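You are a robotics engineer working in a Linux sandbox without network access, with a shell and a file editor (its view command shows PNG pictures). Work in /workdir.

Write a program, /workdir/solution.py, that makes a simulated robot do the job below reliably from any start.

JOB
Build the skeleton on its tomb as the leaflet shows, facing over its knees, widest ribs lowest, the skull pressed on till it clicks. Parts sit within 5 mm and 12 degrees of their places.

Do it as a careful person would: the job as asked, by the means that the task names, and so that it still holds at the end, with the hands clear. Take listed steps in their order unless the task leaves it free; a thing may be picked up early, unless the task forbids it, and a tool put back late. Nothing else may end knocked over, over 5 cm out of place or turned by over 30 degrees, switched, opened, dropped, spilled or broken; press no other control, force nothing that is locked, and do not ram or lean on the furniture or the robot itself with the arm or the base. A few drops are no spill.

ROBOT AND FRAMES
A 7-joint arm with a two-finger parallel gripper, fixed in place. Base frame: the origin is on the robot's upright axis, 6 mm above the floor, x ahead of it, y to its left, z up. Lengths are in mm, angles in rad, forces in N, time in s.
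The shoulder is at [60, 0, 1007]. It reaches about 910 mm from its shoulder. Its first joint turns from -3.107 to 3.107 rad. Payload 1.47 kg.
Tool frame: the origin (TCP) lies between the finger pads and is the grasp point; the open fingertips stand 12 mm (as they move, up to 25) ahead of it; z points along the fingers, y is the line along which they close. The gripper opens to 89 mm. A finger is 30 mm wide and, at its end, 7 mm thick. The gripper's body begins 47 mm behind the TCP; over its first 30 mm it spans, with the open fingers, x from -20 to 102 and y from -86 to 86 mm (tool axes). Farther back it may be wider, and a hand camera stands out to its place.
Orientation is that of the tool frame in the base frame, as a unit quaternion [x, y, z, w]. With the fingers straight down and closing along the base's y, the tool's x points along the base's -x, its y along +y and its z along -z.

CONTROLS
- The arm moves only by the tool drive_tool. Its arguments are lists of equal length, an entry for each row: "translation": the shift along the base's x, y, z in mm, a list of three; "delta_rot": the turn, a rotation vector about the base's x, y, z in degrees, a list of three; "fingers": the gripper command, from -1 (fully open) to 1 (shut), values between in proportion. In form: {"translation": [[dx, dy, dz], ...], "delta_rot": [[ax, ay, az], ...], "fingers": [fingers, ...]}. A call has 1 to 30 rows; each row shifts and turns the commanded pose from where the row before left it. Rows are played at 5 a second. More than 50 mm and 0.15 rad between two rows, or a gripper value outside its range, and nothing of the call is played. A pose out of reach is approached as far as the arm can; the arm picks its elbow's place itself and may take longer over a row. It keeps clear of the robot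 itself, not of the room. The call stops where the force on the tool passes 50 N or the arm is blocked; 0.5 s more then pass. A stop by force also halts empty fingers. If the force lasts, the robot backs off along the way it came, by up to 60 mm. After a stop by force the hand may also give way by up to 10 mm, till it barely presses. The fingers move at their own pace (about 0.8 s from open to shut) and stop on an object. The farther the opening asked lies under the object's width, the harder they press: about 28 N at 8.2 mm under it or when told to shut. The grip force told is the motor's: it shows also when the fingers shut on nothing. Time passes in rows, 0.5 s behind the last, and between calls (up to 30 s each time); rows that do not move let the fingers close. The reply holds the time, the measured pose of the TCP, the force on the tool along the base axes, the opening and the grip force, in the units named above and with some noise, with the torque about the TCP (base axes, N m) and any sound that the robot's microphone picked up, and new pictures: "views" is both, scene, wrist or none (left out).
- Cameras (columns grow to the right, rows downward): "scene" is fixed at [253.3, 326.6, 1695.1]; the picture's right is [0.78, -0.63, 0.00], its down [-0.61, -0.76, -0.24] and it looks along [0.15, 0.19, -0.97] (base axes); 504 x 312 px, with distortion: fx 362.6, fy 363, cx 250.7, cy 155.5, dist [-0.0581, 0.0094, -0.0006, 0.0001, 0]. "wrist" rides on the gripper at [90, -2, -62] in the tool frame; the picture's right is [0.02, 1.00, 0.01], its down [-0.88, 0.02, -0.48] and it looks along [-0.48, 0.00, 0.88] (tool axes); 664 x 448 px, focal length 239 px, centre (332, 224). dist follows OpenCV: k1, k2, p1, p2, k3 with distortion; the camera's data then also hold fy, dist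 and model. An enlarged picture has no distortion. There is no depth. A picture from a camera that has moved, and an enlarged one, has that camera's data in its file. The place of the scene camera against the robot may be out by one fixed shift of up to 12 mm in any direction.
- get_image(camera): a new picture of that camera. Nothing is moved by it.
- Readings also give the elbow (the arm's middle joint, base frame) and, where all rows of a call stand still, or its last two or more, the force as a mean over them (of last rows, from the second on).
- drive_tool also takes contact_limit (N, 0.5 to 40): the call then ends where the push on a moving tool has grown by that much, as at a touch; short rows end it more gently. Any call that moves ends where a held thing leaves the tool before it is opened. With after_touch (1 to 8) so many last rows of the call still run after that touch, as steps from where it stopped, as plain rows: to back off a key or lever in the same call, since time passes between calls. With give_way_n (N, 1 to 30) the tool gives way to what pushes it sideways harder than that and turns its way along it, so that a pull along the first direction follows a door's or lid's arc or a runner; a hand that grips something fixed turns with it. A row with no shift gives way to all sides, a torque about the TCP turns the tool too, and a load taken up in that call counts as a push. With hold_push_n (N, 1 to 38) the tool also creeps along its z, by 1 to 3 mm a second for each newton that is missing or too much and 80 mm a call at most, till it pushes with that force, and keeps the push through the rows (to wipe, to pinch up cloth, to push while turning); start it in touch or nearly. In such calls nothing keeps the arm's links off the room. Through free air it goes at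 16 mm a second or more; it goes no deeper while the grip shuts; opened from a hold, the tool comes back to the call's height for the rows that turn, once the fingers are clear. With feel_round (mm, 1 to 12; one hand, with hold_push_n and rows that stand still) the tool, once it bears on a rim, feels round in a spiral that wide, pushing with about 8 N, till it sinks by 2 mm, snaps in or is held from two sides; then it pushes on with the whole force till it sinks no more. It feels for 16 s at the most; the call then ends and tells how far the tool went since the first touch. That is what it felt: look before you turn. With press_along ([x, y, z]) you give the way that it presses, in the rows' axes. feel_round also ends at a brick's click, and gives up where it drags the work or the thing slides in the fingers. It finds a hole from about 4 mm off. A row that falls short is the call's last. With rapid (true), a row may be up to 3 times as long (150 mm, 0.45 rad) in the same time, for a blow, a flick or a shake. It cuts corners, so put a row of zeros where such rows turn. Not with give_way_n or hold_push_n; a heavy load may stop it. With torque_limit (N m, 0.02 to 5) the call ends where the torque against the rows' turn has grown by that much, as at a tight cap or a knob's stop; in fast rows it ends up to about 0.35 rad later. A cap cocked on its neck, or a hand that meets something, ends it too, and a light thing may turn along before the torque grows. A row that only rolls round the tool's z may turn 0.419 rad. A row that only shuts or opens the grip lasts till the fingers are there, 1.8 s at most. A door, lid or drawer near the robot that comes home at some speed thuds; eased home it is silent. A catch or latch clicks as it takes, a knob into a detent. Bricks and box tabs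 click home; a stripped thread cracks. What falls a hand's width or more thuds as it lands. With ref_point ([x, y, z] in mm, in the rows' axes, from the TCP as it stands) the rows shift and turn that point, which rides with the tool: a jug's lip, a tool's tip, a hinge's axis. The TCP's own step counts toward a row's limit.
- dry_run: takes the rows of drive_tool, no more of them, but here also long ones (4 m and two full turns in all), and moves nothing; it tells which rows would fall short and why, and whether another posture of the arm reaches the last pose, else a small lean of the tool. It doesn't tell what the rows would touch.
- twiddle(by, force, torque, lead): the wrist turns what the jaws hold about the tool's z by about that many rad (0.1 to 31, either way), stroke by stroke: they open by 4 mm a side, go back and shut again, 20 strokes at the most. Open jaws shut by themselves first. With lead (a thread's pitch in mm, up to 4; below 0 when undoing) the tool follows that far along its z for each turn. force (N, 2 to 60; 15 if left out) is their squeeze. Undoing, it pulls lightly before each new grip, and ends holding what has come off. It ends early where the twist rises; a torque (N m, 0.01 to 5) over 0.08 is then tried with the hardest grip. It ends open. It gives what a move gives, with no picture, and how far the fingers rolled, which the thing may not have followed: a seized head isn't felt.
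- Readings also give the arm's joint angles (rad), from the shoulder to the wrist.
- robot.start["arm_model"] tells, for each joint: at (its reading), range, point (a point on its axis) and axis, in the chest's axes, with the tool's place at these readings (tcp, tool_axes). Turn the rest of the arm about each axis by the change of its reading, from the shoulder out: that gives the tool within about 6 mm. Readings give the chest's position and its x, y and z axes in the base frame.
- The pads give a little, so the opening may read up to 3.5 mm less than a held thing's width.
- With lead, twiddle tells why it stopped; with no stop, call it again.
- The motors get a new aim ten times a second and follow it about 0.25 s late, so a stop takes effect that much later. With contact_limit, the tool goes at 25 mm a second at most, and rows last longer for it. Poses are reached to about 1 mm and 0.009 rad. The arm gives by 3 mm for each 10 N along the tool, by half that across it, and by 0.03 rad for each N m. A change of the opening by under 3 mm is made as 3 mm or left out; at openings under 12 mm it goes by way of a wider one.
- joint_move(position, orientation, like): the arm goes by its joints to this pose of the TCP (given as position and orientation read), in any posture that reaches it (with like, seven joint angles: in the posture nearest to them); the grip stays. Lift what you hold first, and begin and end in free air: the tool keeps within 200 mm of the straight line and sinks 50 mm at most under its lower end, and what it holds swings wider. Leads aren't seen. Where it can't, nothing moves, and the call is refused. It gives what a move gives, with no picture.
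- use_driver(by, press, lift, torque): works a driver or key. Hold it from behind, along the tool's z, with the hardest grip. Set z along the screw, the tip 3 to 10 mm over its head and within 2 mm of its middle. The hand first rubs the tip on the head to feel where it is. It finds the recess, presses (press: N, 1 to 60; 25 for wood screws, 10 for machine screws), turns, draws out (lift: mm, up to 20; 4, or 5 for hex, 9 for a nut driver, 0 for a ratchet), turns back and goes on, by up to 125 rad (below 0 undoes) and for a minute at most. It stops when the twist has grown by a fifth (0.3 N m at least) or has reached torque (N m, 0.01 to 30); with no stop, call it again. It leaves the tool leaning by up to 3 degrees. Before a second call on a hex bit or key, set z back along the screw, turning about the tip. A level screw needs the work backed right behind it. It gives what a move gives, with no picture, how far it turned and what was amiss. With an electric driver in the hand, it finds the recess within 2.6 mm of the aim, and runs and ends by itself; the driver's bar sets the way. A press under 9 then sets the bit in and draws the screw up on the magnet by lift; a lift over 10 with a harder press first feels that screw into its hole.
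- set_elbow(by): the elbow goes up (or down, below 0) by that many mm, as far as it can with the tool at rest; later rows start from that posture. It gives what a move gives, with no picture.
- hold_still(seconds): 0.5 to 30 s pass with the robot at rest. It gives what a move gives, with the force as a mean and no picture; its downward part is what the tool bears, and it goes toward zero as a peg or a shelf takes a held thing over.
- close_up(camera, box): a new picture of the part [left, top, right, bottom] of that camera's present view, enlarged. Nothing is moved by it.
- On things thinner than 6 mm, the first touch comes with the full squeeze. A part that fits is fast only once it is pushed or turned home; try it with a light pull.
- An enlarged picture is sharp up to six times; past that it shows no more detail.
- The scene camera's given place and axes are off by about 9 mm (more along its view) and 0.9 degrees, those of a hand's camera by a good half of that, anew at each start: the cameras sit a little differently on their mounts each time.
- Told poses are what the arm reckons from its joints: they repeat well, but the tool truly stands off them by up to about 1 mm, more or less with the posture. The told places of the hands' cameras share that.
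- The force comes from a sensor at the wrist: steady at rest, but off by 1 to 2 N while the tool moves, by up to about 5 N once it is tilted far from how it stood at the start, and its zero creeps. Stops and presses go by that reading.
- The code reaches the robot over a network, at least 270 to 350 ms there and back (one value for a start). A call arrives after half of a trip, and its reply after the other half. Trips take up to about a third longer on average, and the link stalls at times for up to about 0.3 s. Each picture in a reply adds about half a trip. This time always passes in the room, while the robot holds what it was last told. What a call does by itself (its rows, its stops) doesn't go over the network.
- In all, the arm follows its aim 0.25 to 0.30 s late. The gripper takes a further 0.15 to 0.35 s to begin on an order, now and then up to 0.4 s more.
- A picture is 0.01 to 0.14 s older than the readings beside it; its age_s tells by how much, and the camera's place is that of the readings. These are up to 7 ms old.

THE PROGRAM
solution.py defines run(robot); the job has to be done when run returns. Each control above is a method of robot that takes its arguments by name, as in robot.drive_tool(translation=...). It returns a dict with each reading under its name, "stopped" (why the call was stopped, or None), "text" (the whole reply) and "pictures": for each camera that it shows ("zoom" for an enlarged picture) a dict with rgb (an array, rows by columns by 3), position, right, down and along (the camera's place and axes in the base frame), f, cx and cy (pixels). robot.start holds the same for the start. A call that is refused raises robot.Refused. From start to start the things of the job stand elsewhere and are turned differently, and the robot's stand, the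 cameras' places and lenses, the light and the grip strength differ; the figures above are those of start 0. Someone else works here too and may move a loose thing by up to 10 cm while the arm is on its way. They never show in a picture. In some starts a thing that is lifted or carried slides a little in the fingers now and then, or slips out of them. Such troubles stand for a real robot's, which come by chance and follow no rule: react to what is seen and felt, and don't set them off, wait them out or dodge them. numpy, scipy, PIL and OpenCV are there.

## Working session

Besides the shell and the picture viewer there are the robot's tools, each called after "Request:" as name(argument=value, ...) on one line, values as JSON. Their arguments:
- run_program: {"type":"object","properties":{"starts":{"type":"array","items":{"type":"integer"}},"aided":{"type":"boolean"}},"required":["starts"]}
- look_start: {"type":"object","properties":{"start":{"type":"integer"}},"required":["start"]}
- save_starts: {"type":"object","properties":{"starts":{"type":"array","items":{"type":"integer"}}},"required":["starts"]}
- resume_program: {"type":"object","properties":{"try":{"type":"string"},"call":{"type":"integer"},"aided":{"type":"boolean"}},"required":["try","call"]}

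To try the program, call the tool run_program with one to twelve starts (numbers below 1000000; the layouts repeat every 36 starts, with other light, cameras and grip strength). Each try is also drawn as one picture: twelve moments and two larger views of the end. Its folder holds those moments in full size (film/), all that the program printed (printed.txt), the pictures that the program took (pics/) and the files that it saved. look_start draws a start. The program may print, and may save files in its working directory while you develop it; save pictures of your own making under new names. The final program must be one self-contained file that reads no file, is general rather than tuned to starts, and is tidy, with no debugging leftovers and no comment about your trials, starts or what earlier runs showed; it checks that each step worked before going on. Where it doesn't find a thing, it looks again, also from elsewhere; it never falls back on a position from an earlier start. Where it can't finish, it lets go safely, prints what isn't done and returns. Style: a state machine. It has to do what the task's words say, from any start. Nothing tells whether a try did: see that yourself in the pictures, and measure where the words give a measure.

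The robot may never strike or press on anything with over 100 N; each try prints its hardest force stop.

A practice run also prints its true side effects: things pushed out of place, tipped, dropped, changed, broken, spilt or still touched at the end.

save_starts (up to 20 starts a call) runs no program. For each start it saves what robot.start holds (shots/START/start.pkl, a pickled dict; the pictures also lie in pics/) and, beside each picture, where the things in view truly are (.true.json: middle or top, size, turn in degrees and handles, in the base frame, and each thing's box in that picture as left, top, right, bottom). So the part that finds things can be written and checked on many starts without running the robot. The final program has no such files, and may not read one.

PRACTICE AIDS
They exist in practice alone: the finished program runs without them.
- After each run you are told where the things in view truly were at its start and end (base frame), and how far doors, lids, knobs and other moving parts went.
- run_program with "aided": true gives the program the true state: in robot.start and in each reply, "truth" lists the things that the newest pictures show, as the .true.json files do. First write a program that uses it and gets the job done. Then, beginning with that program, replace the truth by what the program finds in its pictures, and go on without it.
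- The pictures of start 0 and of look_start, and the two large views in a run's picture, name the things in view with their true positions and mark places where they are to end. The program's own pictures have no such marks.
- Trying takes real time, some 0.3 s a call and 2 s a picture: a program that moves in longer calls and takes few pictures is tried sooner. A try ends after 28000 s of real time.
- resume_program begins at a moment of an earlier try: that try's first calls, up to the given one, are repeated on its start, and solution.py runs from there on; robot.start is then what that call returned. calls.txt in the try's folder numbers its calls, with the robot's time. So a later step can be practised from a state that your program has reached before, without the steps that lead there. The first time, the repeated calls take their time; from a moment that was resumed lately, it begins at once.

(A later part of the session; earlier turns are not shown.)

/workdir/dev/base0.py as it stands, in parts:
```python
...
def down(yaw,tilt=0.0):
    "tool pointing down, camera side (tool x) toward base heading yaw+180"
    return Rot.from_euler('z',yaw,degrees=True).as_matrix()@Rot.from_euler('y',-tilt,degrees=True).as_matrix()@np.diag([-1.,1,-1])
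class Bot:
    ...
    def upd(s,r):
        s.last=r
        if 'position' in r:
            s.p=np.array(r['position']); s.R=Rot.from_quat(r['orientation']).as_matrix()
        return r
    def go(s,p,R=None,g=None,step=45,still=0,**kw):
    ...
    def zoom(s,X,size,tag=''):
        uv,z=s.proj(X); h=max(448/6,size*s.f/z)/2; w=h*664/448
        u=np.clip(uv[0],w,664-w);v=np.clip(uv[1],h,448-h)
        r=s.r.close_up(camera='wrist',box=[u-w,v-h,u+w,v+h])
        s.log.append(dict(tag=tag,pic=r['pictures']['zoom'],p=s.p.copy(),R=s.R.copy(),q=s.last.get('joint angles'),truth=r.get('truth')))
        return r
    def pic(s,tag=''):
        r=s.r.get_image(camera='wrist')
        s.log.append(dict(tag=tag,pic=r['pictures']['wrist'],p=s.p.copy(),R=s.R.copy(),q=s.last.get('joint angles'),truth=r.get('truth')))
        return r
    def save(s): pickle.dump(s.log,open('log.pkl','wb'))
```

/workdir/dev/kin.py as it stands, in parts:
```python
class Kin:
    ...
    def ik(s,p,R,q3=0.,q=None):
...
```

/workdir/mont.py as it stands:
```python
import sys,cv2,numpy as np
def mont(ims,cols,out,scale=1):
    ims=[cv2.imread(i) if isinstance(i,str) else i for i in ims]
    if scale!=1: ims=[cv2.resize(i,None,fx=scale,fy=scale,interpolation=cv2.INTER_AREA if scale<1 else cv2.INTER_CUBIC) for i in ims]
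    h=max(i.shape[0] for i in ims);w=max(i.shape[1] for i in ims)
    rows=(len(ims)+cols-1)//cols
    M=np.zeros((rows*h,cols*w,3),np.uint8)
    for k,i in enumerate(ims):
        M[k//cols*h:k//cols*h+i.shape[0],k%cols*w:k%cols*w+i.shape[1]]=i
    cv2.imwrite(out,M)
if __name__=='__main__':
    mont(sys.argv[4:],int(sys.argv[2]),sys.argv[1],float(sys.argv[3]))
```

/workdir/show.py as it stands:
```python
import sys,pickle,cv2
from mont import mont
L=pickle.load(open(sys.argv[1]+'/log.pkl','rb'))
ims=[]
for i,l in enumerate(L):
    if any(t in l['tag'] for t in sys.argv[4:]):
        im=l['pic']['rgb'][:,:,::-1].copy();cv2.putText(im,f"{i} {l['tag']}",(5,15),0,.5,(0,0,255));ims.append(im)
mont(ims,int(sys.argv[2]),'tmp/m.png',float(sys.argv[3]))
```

View /workdir/tmp/m.png

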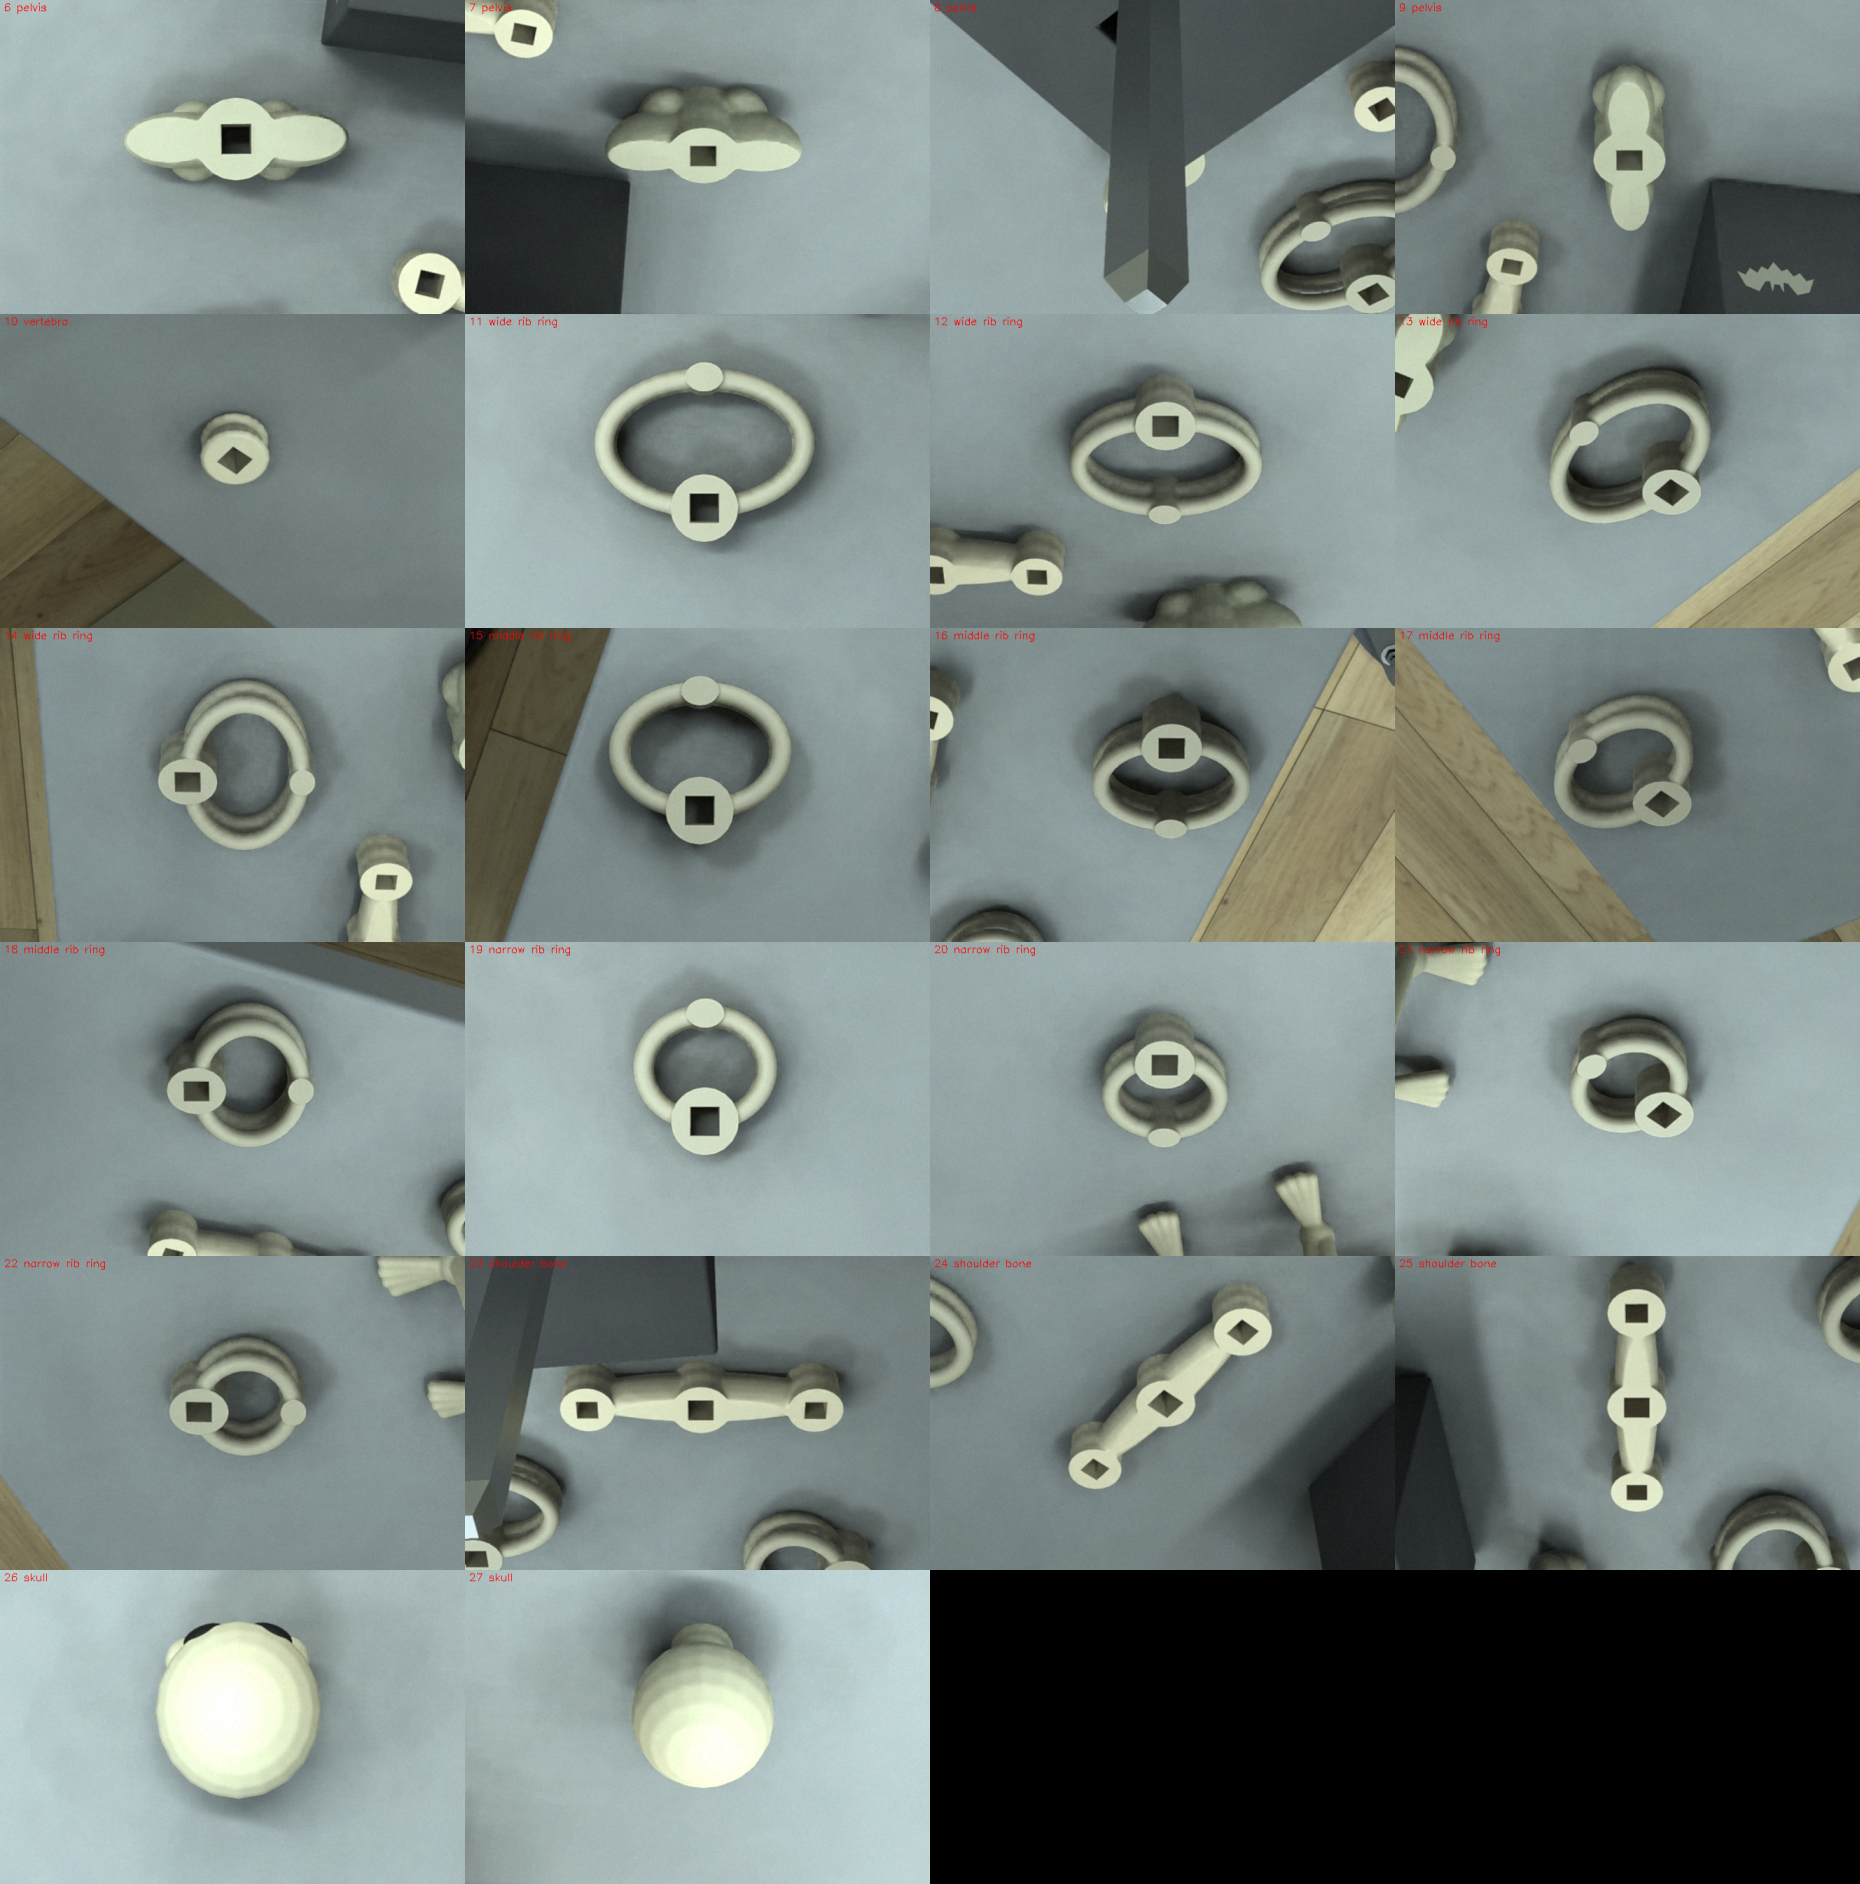

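```bash
cd /workdir; cat shots/5/pics/000_scene.json; cat shots/5/pics/000_scene.true.json; cat >> dev/kin.py <<'E'
def mk(robot):
    b=Bot(robot);K=Kin(robot.start)
    def jm(p,R):
        p=np.array(p,float);best=None
        for q3 in (0,.4,-.4,.8,-.8,1.2):
            q,e=K.ik(p,R,q3)
            if e<1e-3 and np.all(q>K.lo+.1) and np.all(q<K.hi-.1): best=q;break
        if best is None: print('noik',p,q,e);return False
        try: b.upd(robot.joint_move(position=p.tolist(),orientation=Rot.from_matrix(R).as_quat().tolist(),like=q.tolist()))
        except robot.Refused as ex: print(ex);return False
        b.upd(robot.hold_still(seconds=.5))
        return True
    sc=robot.start['pictures']['scene']
    def szoom(X,size,tag):
        d=np.array(X)-sc['position'];z=d@sc['along'];u=sc['cx']+sc['f']*(d@sc['right'])/z;v=sc['cy']+sc['f']*(d@sc['down'])/z
        h=max(26,size*sc['f']/z/2);w=h*504/312;u=np.clip(u,w,504-w);v=np.clip(v,h,312-h)
        r=robot.close_up(camera='scene',box=[u-w,v-h,u+w,v+h]);b.log.append(dict(tag=tag,pic=r['pictures']['zoom'],p=b.p.copy(),R=b.R.copy(),opening=b.last.get('opening')))
    return b,K,jm,szoom,sc
E
cat > dev/e4.py <<'E'
def run(robot):
    b,K,jm,szoom,sc=mk(robot)
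    X=np.array([330,430,1020.]);al=X-sc['position'];al/=np.linalg.norm(al)
    z=np.array([0,0,-1.]);z-=al*(z@al);z/=np.linalg.norm(z)
    print(z,al)
    for y in (al,np.cross(al,z),-al,-np.cross(al,z)):
        R=np.array([np.cross(y,z),y,z]).T
        if jm(X+60*z,R):
            for g in (-1,0,.7):
                r=b.go(b.p,g=g,still=5);szoom(X,240,'grip');print(r['opening'])
    b.save()
E
cat dev/base0.py dev/kin.py dev/e4.py > solution.py
```

```text
{"position": [-459.3, 726.6, 1644.2], "right": [-0.3751, -0.927, 0.0], "down": [-0.6112, 0.2473, -0.7519], "along": [0.697, -0.282, -0.6593], "f": 435.5, "cx": 254.7, "cy": 165.4, "fy": 436.0, "dist": [-0.0562, 0.0078, -0.0, 0.0021, 0], "model": "radial", "age_s": 0.024}{"time_s": 0.0, "things": [{"name": "stone tomb", "centre": [510.0, 379.0, 829.0], "size": [120.0, 80.0, 179.0], "yaw": 101.0, "tilt": 0, "foot_top_z": [740.0, 919.0], "box": [227, 130, 274, 188]}, {"name": "pelvis", "centre": [272.0, 305.0, 750.0], "size": [58.0, 22.0, 20.0], "yaw": 58.0, "tilt": 0, "foot_top_z": [740.0, 760.0], "box": [296, 212, 317, 222]}, {"name": "vertebra", "centre": [466.0, 214.0, 746.0], "size": [21.0, 21.0, 11.0], "yaw": -34.0, "tilt": 0, "foot_top_z": [740.0, 751.0], "box": [301, 165, 307, 172]}, {"name": "vertebra", "centre": [464.0, 498.0, 746.0], "size": [21.0, 21.0, 11.0], "yaw": 94.0, "tilt": 0, "foot_top_z": [740.0, 751.0], "box": [217, 189, 222, 196]}, {"name": "wide rib ring", "centre": [186.0, 595.0, 747.0], "size": [57.0, 46.0, 14.0], "yaw": 150.0, "tilt": 0, "foot_top_z": [740.0, 754.0], "box": [208, 264, 227, 286]}, {"name": "middle rib ring", "centre": [310.0, 242.0, 747.0], "size": [47.0, 43.0, 14.0], "yaw": -44.0, "tilt": 0, "foot_top_z": [740.0, 754.0], "box": [312, 196, 327, 210]}, {"name": "narrow rib ring",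 "centre": [537.0, 271.0, 747.0], "size": [38.0, 40.0, 14.0], "yaw": 5.0, "tilt": 0, "foot_top_z": [740.0, 754.0], "box": [274, 154, 284, 164]}, {"name": "shoulder bone", "centre": [349.0, 323.0, 747.0], "size": [84.0, 18.0, 13.0], "yaw": -35.0, "tilt": 0, "foot_top_z": [740.0, 753.0], "box": [284, 190, 293, 213]}, {"name": "skeleton leg", "centre": [240.0, 464.0, 785.0], "size": [16.0, 85.0, 79.0], "yaw": -38.0, "tilt": 3, "foot_top_z": [743.0, 826.0], "box": [242, 220, 272, 249]}, {"name": "skeleton arm", "centre": [303.0, 512.0, 836.0], "size": [56.0, 15.0, 80.0], "yaw": -38.0, "tilt": 3, "foot_top_z": [794.0, 877.0], "box": [226, 192, 235, 223]}, {"name": "skeleton leg", "centre": [277.0, 435.0, 785.0], "size": [16.0, 85.0, 79.0], "yaw": -38.0, "tilt": 3, "foot_top_z": [743.0, 826.0], "box": [248, 206, 277, 235]}, {"name": "skeleton arm", "centre": [331.0, 547.0, 836.0], "size": [56.0, 15.0, 80.0], "yaw": -38.0, "tilt": 3, "foot_top_z": [794.0, 877.0], "box": [209, 190, 219, 220]}, {"name": "skull", "centre": [161.0, 437.0, 763.0], "size": [41.0, 44.0, 46.0], "yaw": -74.0, "tilt": 0, "foot_top_z": [740.0, 786.0], "box": [271, 249, 289, 270]}, {"name": "limb holder", "centre": [306.0, 510.0, 775.0], "size": [90.0, 125.0, 70.0], "yaw": -38.0, "tilt": 0, "foot_top_z": [740.0, 810.0], "box": [204, 199, 260, 250]}, {"name": "pumpkin knob", "centre": [287.0, 629.0, 755.0], "size": [33.0, 33.0, 30.0], "yaw": 170.0, "tilt": 0, "foot_top_z": [740.0, 771.0], "box": [186, 241, 199, 253]}, {"name": "battery candle", "centre": [190.0, 667.0, 777.0], "size": [40.0, 40.0, 75.0], "yaw": 145.0, "tilt": 0, "foot_top_z": [740.0, 815.0], "box": [177, 264, 197, 291]}]}
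```

Request:
run_program(starts=[5], aided=true)

```text
start 5: the program ran to its end; ended at 59 s after 32 calls; force stops 0; side effects: none; picture: runs/008_start5/film.png
truly, at the start (base frame, mm): stone tomb middle [510.0, 379.0, 829.0], turned 101.0 degrees; pelvis middle [272.0, 305.0, 750.0], turned 58.0 degrees; vertebra middle [466.0, 214.0, 746.0], turned -34.0 degrees; vertebra middle [464.0, 498.0, 746.0], turned 94.0 degrees; wide rib ring middle [186.0, 595.0, 747.0], turned 150.0 degrees; middle rib ring middle [310.0, 242.0, 747.0], turned -44.0 degrees; narrow rib ring middle [537.0, 271.0, 747.0], turned 5.0 degrees; shoulder bone middle [349.0, 323.0, 747.0], turned -35.0 degrees; skeleton leg middle [240.0, 464.0, 785.0], turned -38.0 degrees; skeleton arm middle [303.0, 512.0, 836.0], turned -38.0 degrees; skeleton leg middle [277.0, 435.0, 785.0], turned -38.0 degrees; skeleton arm middle [331.0, 547.0, 836.0], turned -38.0 degrees; skull middle [161.0, 437.0, 763.0], turned -74.0 degrees; limb holder middle [306.0, 510.0, 775.0], turned -38.0 degrees; pumpkin knob middle [287.0, 629.0, 755.0], turned 170.0 degrees; battery candle middle [190.0, 667.0, 777.0], turned 145.0 degrees
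truly, at the end (base frame, mm): stone tomb middle [510.0, 379.0, 829.0], turned 101.0 degrees; pelvis middle [272.0, 305.0, 750.0], turned 58.0 degrees; vertebra middle [466.0, 214.0, 746.0], turned -34.0 degrees; vertebra middle [464.0, 498.0, 746.0], turned 94.0 degrees; wide rib ring middle [186.0, 595.0, 747.0], turned 150.0 degrees; middle rib ring middle [310.0, 242.0, 747.0], turned -44.0 degrees; narrow rib ring middle [537.0, 271.0, 747.0], turned 5.0 degrees; shoulder bone middle [349.0, 323.0, 747.0], turned -35.0 degrees; skeleton leg middle [240.0, 464.0, 785.0], turned -38.0 degrees; skeleton arm middle [303.0, 512.0, 836.0], turned -38.0 degrees; skeleton leg middle [277.0, 435.0, 785.0], turned -38.0 degrees; skeleton arm middle [331.0, 547.0, 836.0], turned -38.0 degrees; skull middle [161.0, 437.0, 763.0], turned -74.0 degrees; limb holder middle [306.0, 510.0, 775.0], turned -38.0 degrees; pumpkin knob middle [287.0, 629.0, 755.0], turned 170.0 degrees; battery candle middle [190.0, 667.0, 777.0], turned 145.0 degrees
[-0.55696553  0.20929428 -0.80373211] [ 0.7523657  -0.28272098 -0.59499135]
88.8
44.8
13.6
88.3
44.8
12.7
88.8
44.4
13.2
88.8
44.0
13.2
```

```bash
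cd /workdir; python3 show.py runs/008_start5 3 1.3 grip
```

```text
(no output)
```

View /workdir/tmp/m.png

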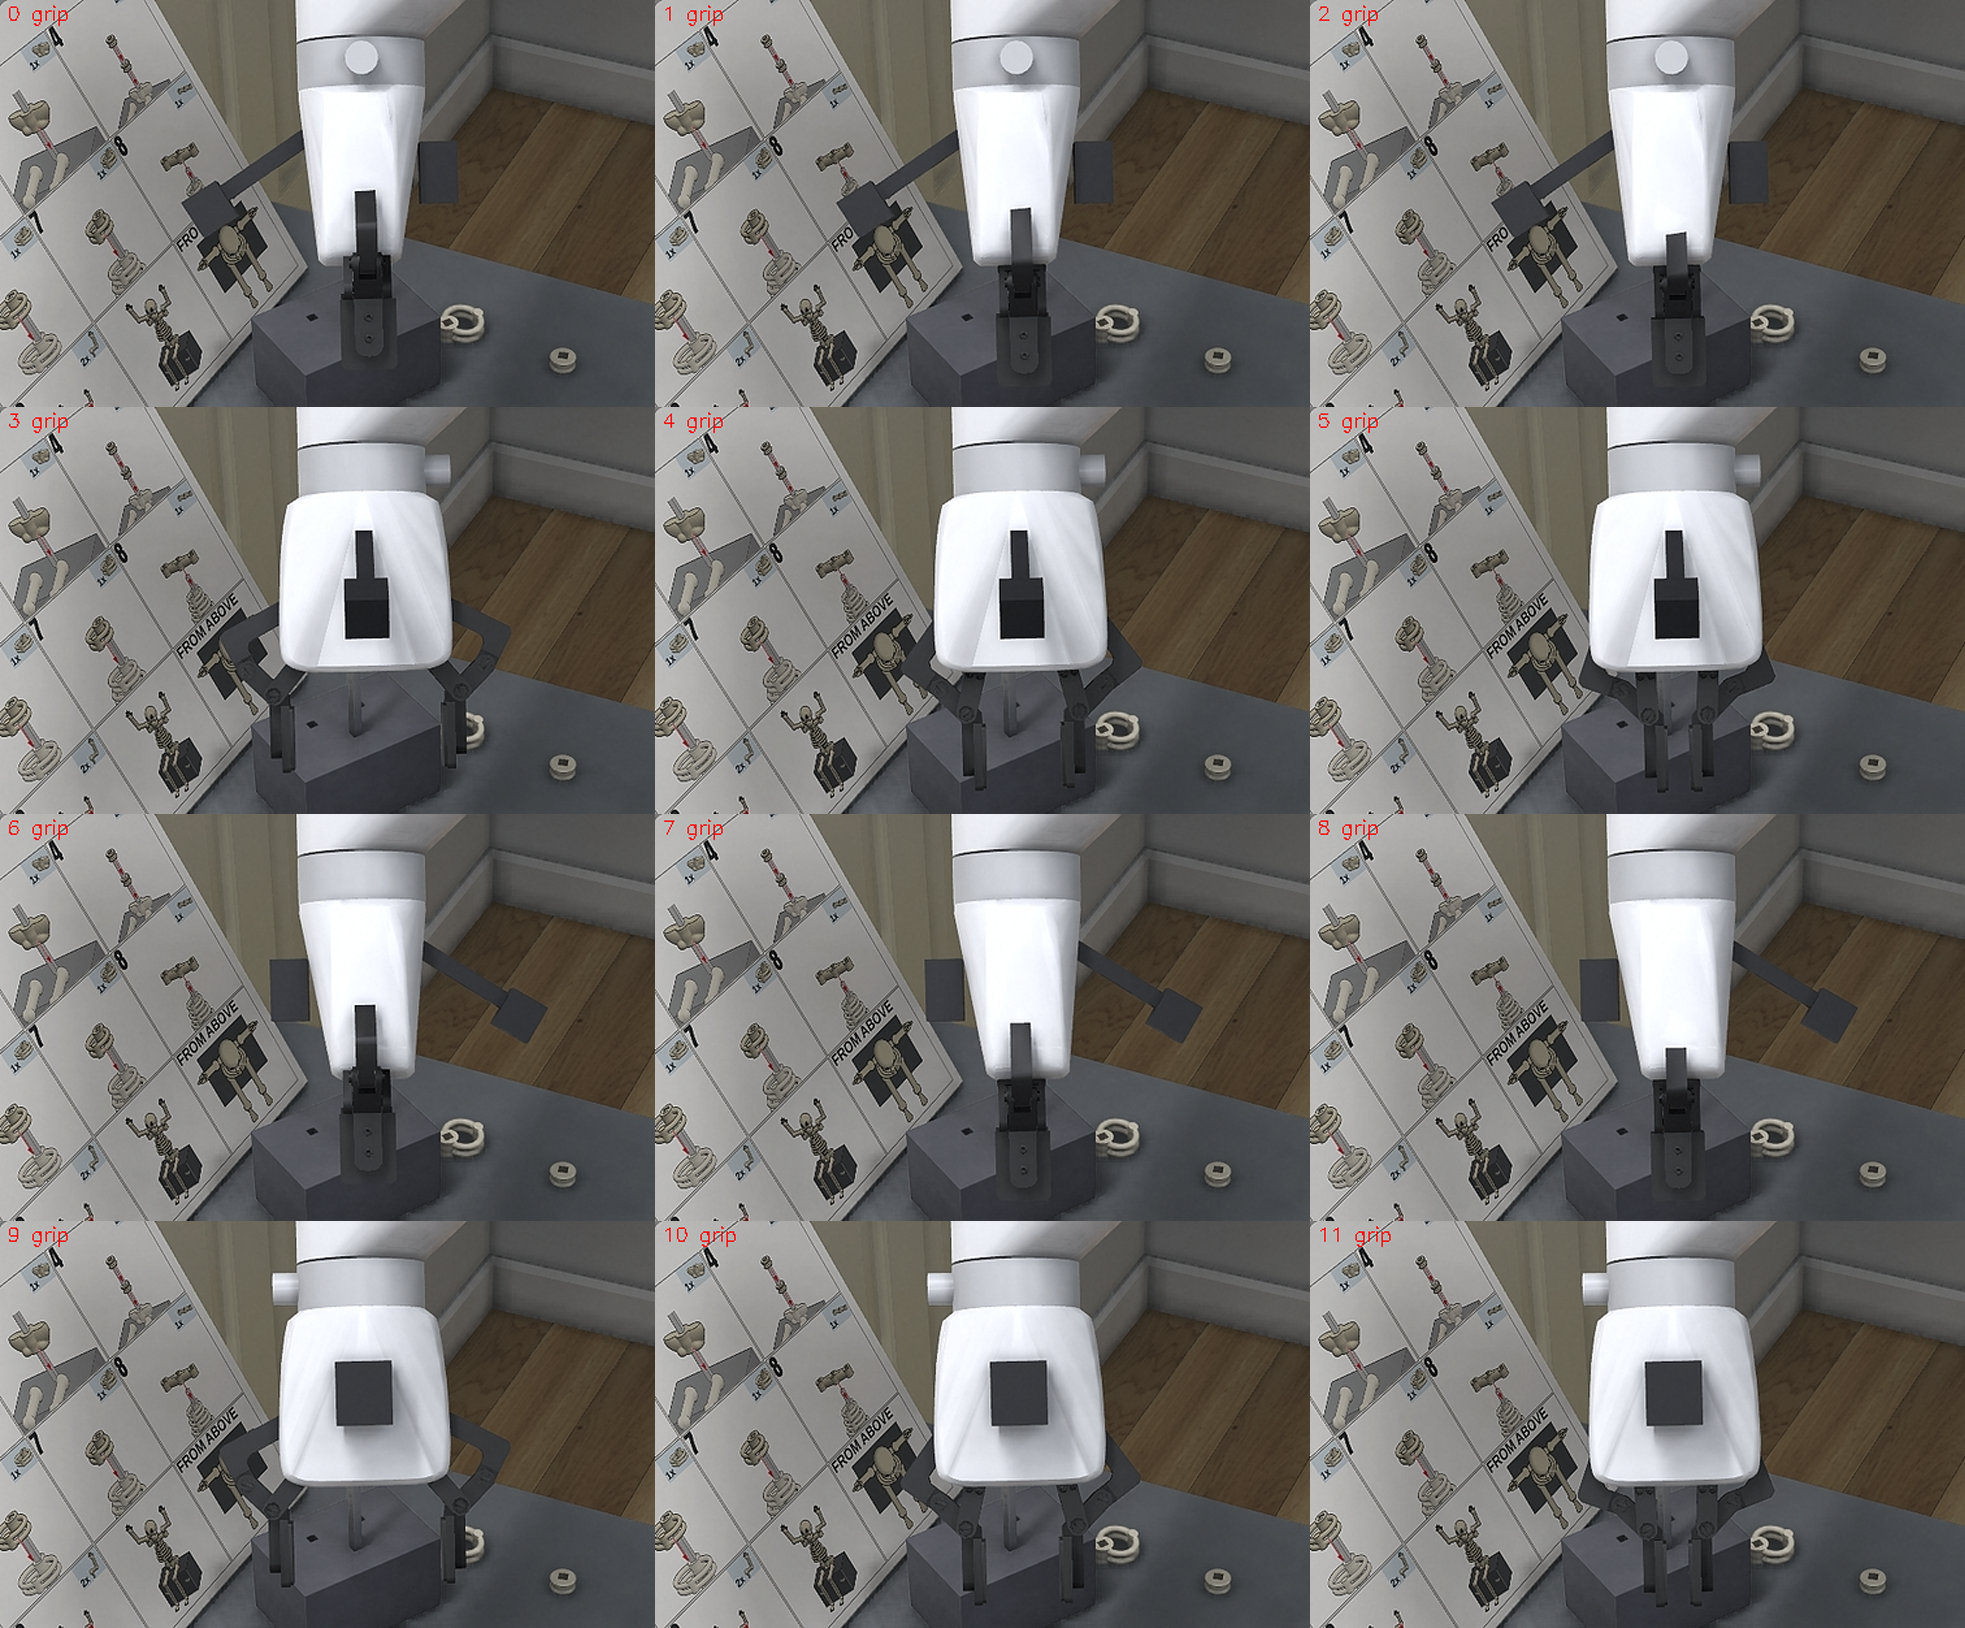

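```bash
cd /workdir; python3 - <<'E'
import json,pickle,numpy as np
for s in range(24):
    d=pickle.load(open(f'/workdir/shots/{s}/start.pkl','rb'))
    T={}
    for c in('scene','wrist'):
        for t in json.load(open(f'/workdir/shots/{s}/pics/000_{c}.true.json'))['things']:
            T[(t['name'],tuple(t['centre']))]=t
    P=np.array([t['centre'][:2] for t in T.values() if not any(k in t['name'] for k in('knob','candle','leaf','holder'))])-[60,0]
    sc=d['pictures']['scene'];X=sc['position']+sc['along']*(sc['position'][2]-740)/-sc['along'][2]-[60,0,0]
    az=np.degrees(np.arctan2(P[:,1],P[:,0]));r=np.hypot(*P.T)
    print(s,'look',round(np.degrees(np.arctan2(X[1],X[0]))),round(np.hypot(*X[:2])),'az',az.min().round(),az.max().round(),'r',r.min().round(),r.max().round(),[(t['name'],t['size'],t['tilt']) for t in T.values() if 'leaf' in t['name']])
E
cat > dev/e5.py <<'E'
SURV=[(45,560,180,30),(22,540,180,30),(30,400,100,10),(48,420,60,0),(66,420,270,10),(70,560,180,30),(47,400,180,30),(45,520,290,20)]
def survey(b,jm):
    for az,r,dl,t in SURV:
        a=np.radians(az)
        if jm([60+r*np.cos(a),r*np.sin(a),1030],down(az+dl,-t)): b.pic('cal')
def run(robot):
    b,K,jm,szoom,sc=mk(robot)
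    survey(b,jm)
    T=robot.start['truth']
    def look(X,yaw,elev,dist,tilt,size,tag):
        a=np.radians(yaw);e=np.radians(elev);R=down(yaw,-tilt)
        c=np.array(X)+dist*np.array([-np.cos(a)*np.cos(e),-np.sin(a)*np.cos(e),np.sin(e)]);p=c-R@b.cp
        up=p.copy();up[2]=max(p[2],1010)
        if not jm(up,R): return
        b.go(p,R,still=2,contact_limit=8);b.zoom(X,size,tag);b.go(up)
    X=[161,437,763]
    look(X,16,90,200,30,55,'skull')
    for yaw,el in((16,30),(16,50),(106,30),(61,35),(150,40),(196,55),(-30,40)): look(X,yaw,el,230 if el<45 else 200,0,55,'skull')
    X=[258,450,785]
    look(X,-128,90,260,30,110,'leg')
    for yaw,el in((142,35),(-38,35),(100,35),(20,35)): look(X,yaw,el,240,0,110,'leg')
    X=[317,530,840]
    look(X,-128,90,210,30,100,'arm')
    for yaw,el in((142,35),(-38,30),(100,35),(20,35)): look(X,yaw,el,220,0,100,'arm')
    # pick leg and arm
    for nm,c,yaw,z in(('leg',np.array([277,435.])+8*np.array([np.cos(.907),np.sin(.907)]),-128,836),('arm',np.array([303,512.]),-38,866)):
        R=down(yaw);jm([*c,1000],R);b.go(b.p,g=.3,still=5)
        r=b.go([*c,z],R,contact_limit=6);print(r['text']);b.zoom([*c,z-15],90,nm+'h')
        r=b.go(b.p,g=1,still=6);print(r['text']);b.zoom([*c,z-15],90,nm+'h')
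        r=b.go([*c,z+30],step=5);print(r['text']);r=b.go([*c,1000]);b.zoom(b.p-[0,0,15],100,nm+'h')
        X=np.array([40,520,1130.]);al=X-sc['position'];al/=np.linalg.norm(al)
        zz=np.array([0,0,-1.]);zz-=al*(zz@al);zz/=np.linalg.norm(zz)
        for y in (al,np.cross(al,zz),-np.cross(al,zz)):
            R2=np.array([np.cross(y,zz),y,zz]).T
            if jm(X-40*zz,R2): szoom(X,120,nm+'s')
        jm([*c,1020],R);r=b.go([*c,z+30],R,still=2);r=b.go([*c,z],step=3,contact_limit=8);print(r['text'])
        b.go(b.p,g=.3,still=5);b.go([*c,1000])
    c=[161,437];R=down(16);jm([*c,1000],R);b.go(b.p,g=-.4,still=5);b.go([*c,830]);r=b.go([*c,778],contact_limit=6);r=b.go(b.p,g=1,still=6);print(r['text'])
    b.go([*c,1000]);b.zoom(b.p-[0,0,15],60,'skullh')
    for y in (al,np.cross(al,zz),-np.cross(al,zz)):
        R2=np.array([np.cross(y,zz),y,zz]).T
        if jm(X-15*zz,R2): szoom(X,80,'skulls')
    z3=zz-.8*al;z3/=np.linalg.norm(z3)
    for y in (np.cross(al,zz),-np.cross(al,zz)):
        R2=np.array([np.cross(y,z3),y,z3]).T
        if jm(X-15*z3,R2): szoom(X,80,'skulls')
    b.save()
E
cat dev/base0.py dev/kin.py dev/e5.py > solution.py
```

```text
0 look 56 617 az 39.0 77.0 r 478.0 748.0 []
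1 look 73 559 az 36.0 82.0 r 390.0 728.0 []
2 look 36 540 az 14.0 59.0 r 380.0 687.0 []
3 look 59 413 az 36.0 80.0 r 347.0 652.0 []
4 look 47 629 az 29.0 75.0 r 436.0 746.0 []
5 look 38 553 az 28.0 78.0 r 348.0 641.0 []
6 look 45 454 az 18.0 67.0 r 378.0 696.0 []
7 look 49 489 az 31.0 88.0 r 350.0 690.0 []
8 look 59 494 az 26.0 86.0 r 354.0 670.0 []
9 look 52 439 az 26.0 78.0 r 336.0 628.0 []
10 look 53 563 az 29.0 86.0 r 375.0 663.0 [('skeleton leaflet', [423.0, 194.0, 267.0], 0)]
11 look 41 570 az 30.0 76.0 r 408.0 664.0 []
12 look 47 532 az 22.0 80.0 r 387.0 703.0 []
13 look 58 474 az 32.0 84.0 r 386.0 681.0 []
14 look 50 429 az 27.0 77.0 r 335.0 716.0 []
15 look 67 491 az 22.0 82.0 r 342.0 599.0 []
16 look 57 659 az 30.0 78.0 r 418.0 730.0 []
17 look 50 485 az 29.0 73.0 r 367.0 688.0 []
18 look 52 578 az 30.0 77.0 r 382.0 680.0 []
19 look 60 570 az 30.0 80.0 r 469.0 740.0 []
20 look 53 610 az 19.0 70.0 r 446.0 746.0 []
21 look 57 505 az 24.0 74.0 r 372.0 641.0 []
22 look 34 545 az 15.0 64.0 r 402.0 686.0 []
23 look 70 595 az 33.0 79.0 r 363.0 737.0 []
```

Request:
run_program(starts=[5], aided=true)

```text
start 5: the program ran to its end; ended at 438 s after 185 calls; force stops 0; side effects: bones skull is still touched; picture: runs/009_start5/film.png
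truly, at the start (base frame, mm): stone tomb middle [510.0, 379.0, 829.0], turned 101.0 degrees; pelvis middle [272.0, 305.0, 750.0], turned 58.0 degrees; vertebra middle [466.0, 214.0, 746.0], turned -34.0 degrees; vertebra middle [464.0, 498.0, 746.0], turned 94.0 degrees; wide rib ring middle [186.0, 595.0, 747.0], turned 150.0 degrees; middle rib ring middle [310.0, 242.0, 747.0], turned -44.0 degrees; narrow rib ring middle [537.0, 271.0, 747.0], turned 5.0 degrees; shoulder bone middle [349.0, 323.0, 747.0], turned -35.0 degrees; skeleton leg middle [240.0, 464.0, 785.0], turned -38.0 degrees; skeleton arm middle [303.0, 512.0, 836.0], turned -38.0 degrees; skeleton leg middle [277.0, 435.0, 785.0], turned -38.0 degrees; skeleton arm middle [331.0, 547.0, 836.0], turned -38.0 degrees; skull middle [161.0, 437.0, 763.0], turned -74.0 degrees; limb holder middle [306.0, 510.0, 775.0], turned -38.0 degrees; pumpkin knob middle [287.0, 629.0, 755.0], turned 170.0 degrees; battery candle middle [190.0, 667.0, 777.0], turned 145.0 degrees
truly, at the end (base frame, mm): stone tomb middle [510.0, 379.0, 829.0], turned 101.0 degrees; pelvis middle [272.0, 305.0, 750.0], turned 58.0 degrees; vertebra middle [464.0, 498.0, 746.0], turned 94.0 degrees; wide rib ring middle [186.0, 595.0, 747.0], turned 150.0 degrees; middle rib ring middle [310.0, 242.0, 747.0], turned -44.0 degrees; shoulder bone middle [349.0, 323.0, 747.0], turned -35.0 degrees; skeleton leg middle [239.0, 465.0, 785.0], turned -38.0 degrees; skeleton arm middle [302.0, 513.0, 836.0], turned -38.0 degrees; skeleton leg middle [277.0, 435.0, 785.0], turned -38.0 degrees; skeleton arm middle [330.0, 548.0, 836.0], turned -38.0 degrees; skull middle [41.0, 520.0, 1130.0], turned 67.0 degrees; battery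 candle middle [190.0, 667.0, 777.0], turned 145.0 degrees; limb holder middle [305.0, 510.0, 775.0], turned -38.0 degrees
es: [1.037, 0.258, 0.072, 2.124, -0.031, 0.757, 0.227]
elbow: [121.0, 110.0, 1276.9]
joints allow a turn about the tool's z of: [2.967, -3.84]
chest position: [0.0, 0.0, 1007.0]
chest axes: [[1.0, 0.0, 0.0], [0.0, 1.0, 0.0], [0.0, 0.0, 1.0]]
time: 363.1
position: [303.1, 511.7, 864.9]
orientation: [0.325, 0.946, 0.002, 0.0]
force: [0.7, -0.4, -0.6]
wrist_torque: [0.09, 0.11, 0.01]
opening: 30.8
gripper_force: 0.1
joint angles: [1.087, 0.422, 0.044, 1.785, -0.021, 0.93, -1.339]
elbow: [136.0, 150.2, 1252.9]
joints allow a turn about the tool's z of: [4.712, -2.269]
chest position: [0.0, 0.0, 1007.0]
chest axes: [[1.0, 0.0, 0.0], [0.0, 1.0, 0.0], [0.0, 0.0, 1.0]]
time: 366.5
position: [303.1, 511.8, 865.0]
orientation: [0.326, 0.945, 0.003, -0.001]
force: [1.0, 0.0, 0.0]
mean force: [0.83, -0.08, -0.23]
wrist_torque: [0.07, 0.11, 0.0]
opening: 9.7
gripper_force: 27.3
joint angles: [1.087, 0.422, 0.044, 1.785, -0.021, 0.929, -1.339]
elbow: [136.0, 150.2, 1252.9]
joints allow a turn about the tool's z of: [4.712, -2.269]
chest position: [0.0, 0.0, 1007.0]
chest axes: [[1.0, 0.0, 0.0], [0.0, 1.0, 0.0], [0.0, 0.0, 1.0]]
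time: 369.3
position: [302.7, 511.4, 896.0]
orientation: [0.325, 0.946, 0.002, -0.001]
force: [0.8, -0.3, -0.5]
wrist_torque: [0.05, 0.13, -0.01]
opening: 9.7
gripper_force: 27.4
joint angles: [1.082, 0.382, 0.052, 1.751, -0.021, 1.004, -1.339]
elbow: [131.9, 141.2, 1259.1]
joints allow a turn about the tool's z of: [4.712, -2.269]
chest position: [0.0, 0.0, 1007.0]
chest axes: [[1.0, 0.0, 0.0], [0.0, 1.0, 0.0], [0.0, 0.0, 1.0]]
time: 397.9
position: [303.1, 512.4, 865.5]
orientation: [0.326, 0.945, -0.001, -0.001]
force: [1.8, -1.1, -0.3]
wrist_torque: [0.03, 0.02, -0.01]
opening: 9.7
gripper_force: 27.7
joint angles: [1.093, 0.429, 0.038, 1.772, -0.017, 0.944, -1.34]
elbow: [136.0, 152.0, 1251.9]
joints allow a turn about the tool's z of: [4.712, -2.269]
chest position: [0.0, 0.0, 1007.0]
chest axes: [[1.0, 0.0, 0.0], [0.0, 1.0, 0.0], [0.0, 0.0, 1.0]]
time: 414.8
position: [161.3, 437.4, 777.7]
orientation: [-0.138, 0.99, -0.001, -0.002]
force: [0.6, -0.4, -0.5]
mean force: [0.55, -0.41, -0.46]
wrist_torque: [0.08, 0.12, 0.0]
opening: 40.5
gripper_force: 27.7
joint angles: [1.295, 0.267, 0.045, 2.323, -0.019, 0.555, -2.065]
elbow: [91.8, 124.0, 1275.9]
joints allow a turn about the tool's z of: [5.411, -1.047]
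chest position: [0.0, 0.0, 1007.0]
chest axes: [[1.0, 0.0, 0.0], [0.0, 1.0, 0.0], [0.0, 0.0, 1.0]]
it found no way there; nothing moved
```

```bash
cd /workdir; grep -v -E "chest|elbow|joint ang|orient" runs/009_start5/printed.txt | head -70; python3 show.py runs/009_start5 4 .75 leg arm
```

```text
time: 313.2
position: [281.6, 440.6, 835.4]
force: [0.5, -0.3, -0.6]
wrist_torque: [0.06, 0.09, 0.0]
opening: 30.8
gripper_force: 0.0
joints allow a turn about the tool's z of: [2.967, -3.84]
time: 316.6
position: [281.8, 440.9, 835.9]
force: [0.6, -0.1, -0.6]
mean force: [0.52, -0.15, -0.38]
wrist_torque: [0.07, 0.08, -0.01]
opening: 11.2
gripper_force: 27.8
joints allow a turn about the tool's z of: [2.967, -3.84]
time: 319.4
position: [282.3, 441.7, 866.1]
force: [0.5, -0.4, -0.5]
wrist_torque: [0.07, 0.09, -0.02]
opening: 10.8
gripper_force: 28.0
joints allow a turn about the tool's z of: [2.967, -3.316]
time: 346.1
position: [281.8, 441.7, 835.8]
force: [0.4, -0.6, 1.5]
wrist_torque: [0.09, 0.06, -0.01]
opening: 10.8
gripper_force: 28.2
joints allow a turn about the tool's z of: [2.967, -3.84]
time: 363.1
position: [303.1, 511.7, 864.9]
force: [0.7, -0.4, -0.6]
wrist_torque: [0.09, 0.11, 0.01]
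opening: 30.8
gripper_force: 0.1
joints allow a turn about the tool's z of: [4.712, -2.269]
time: 366.5
position: [303.1, 511.8, 865.0]
force: [1.0, 0.0, 0.0]
mean force: [0.83, -0.08, -0.23]
wrist_torque: [0.07, 0.11, 0.0]
opening: 9.7
gripper_force: 27.3
joints allow a turn about the tool's z of: [4.712, -2.269]
time: 369.3
position: [302.7, 511.4, 896.0]
force: [0.8, -0.3, -0.5]
wrist_torque: [0.05, 0.13, -0.01]
opening: 9.7
gripper_force: 27.4
joints allow a turn about the tool's z of: [4.712, -2.269]
time: 397.9
position: [303.1, 512.4, 865.5]
force: [1.8, -1.1, -0.3]
wrist_torque: [0.03, 0.02, -0.01]
opening: 9.7
gripper_force: 27.7
joints allow a turn about the tool's z of: [4.712, -2.269]
time: 414.8
position: [161.3, 437.4, 777.7]
force: [0.6, -0.4, -0.5]
mean force: [0.55, -0.41, -0.46]
wrist_torque: [0.08, 0.12, 0.0]
opening: 40.5
gripper_force: 27.7
joints allow a turn about the tool's z of: [5.411, -1.047]
it found no way there; nothing moved
```

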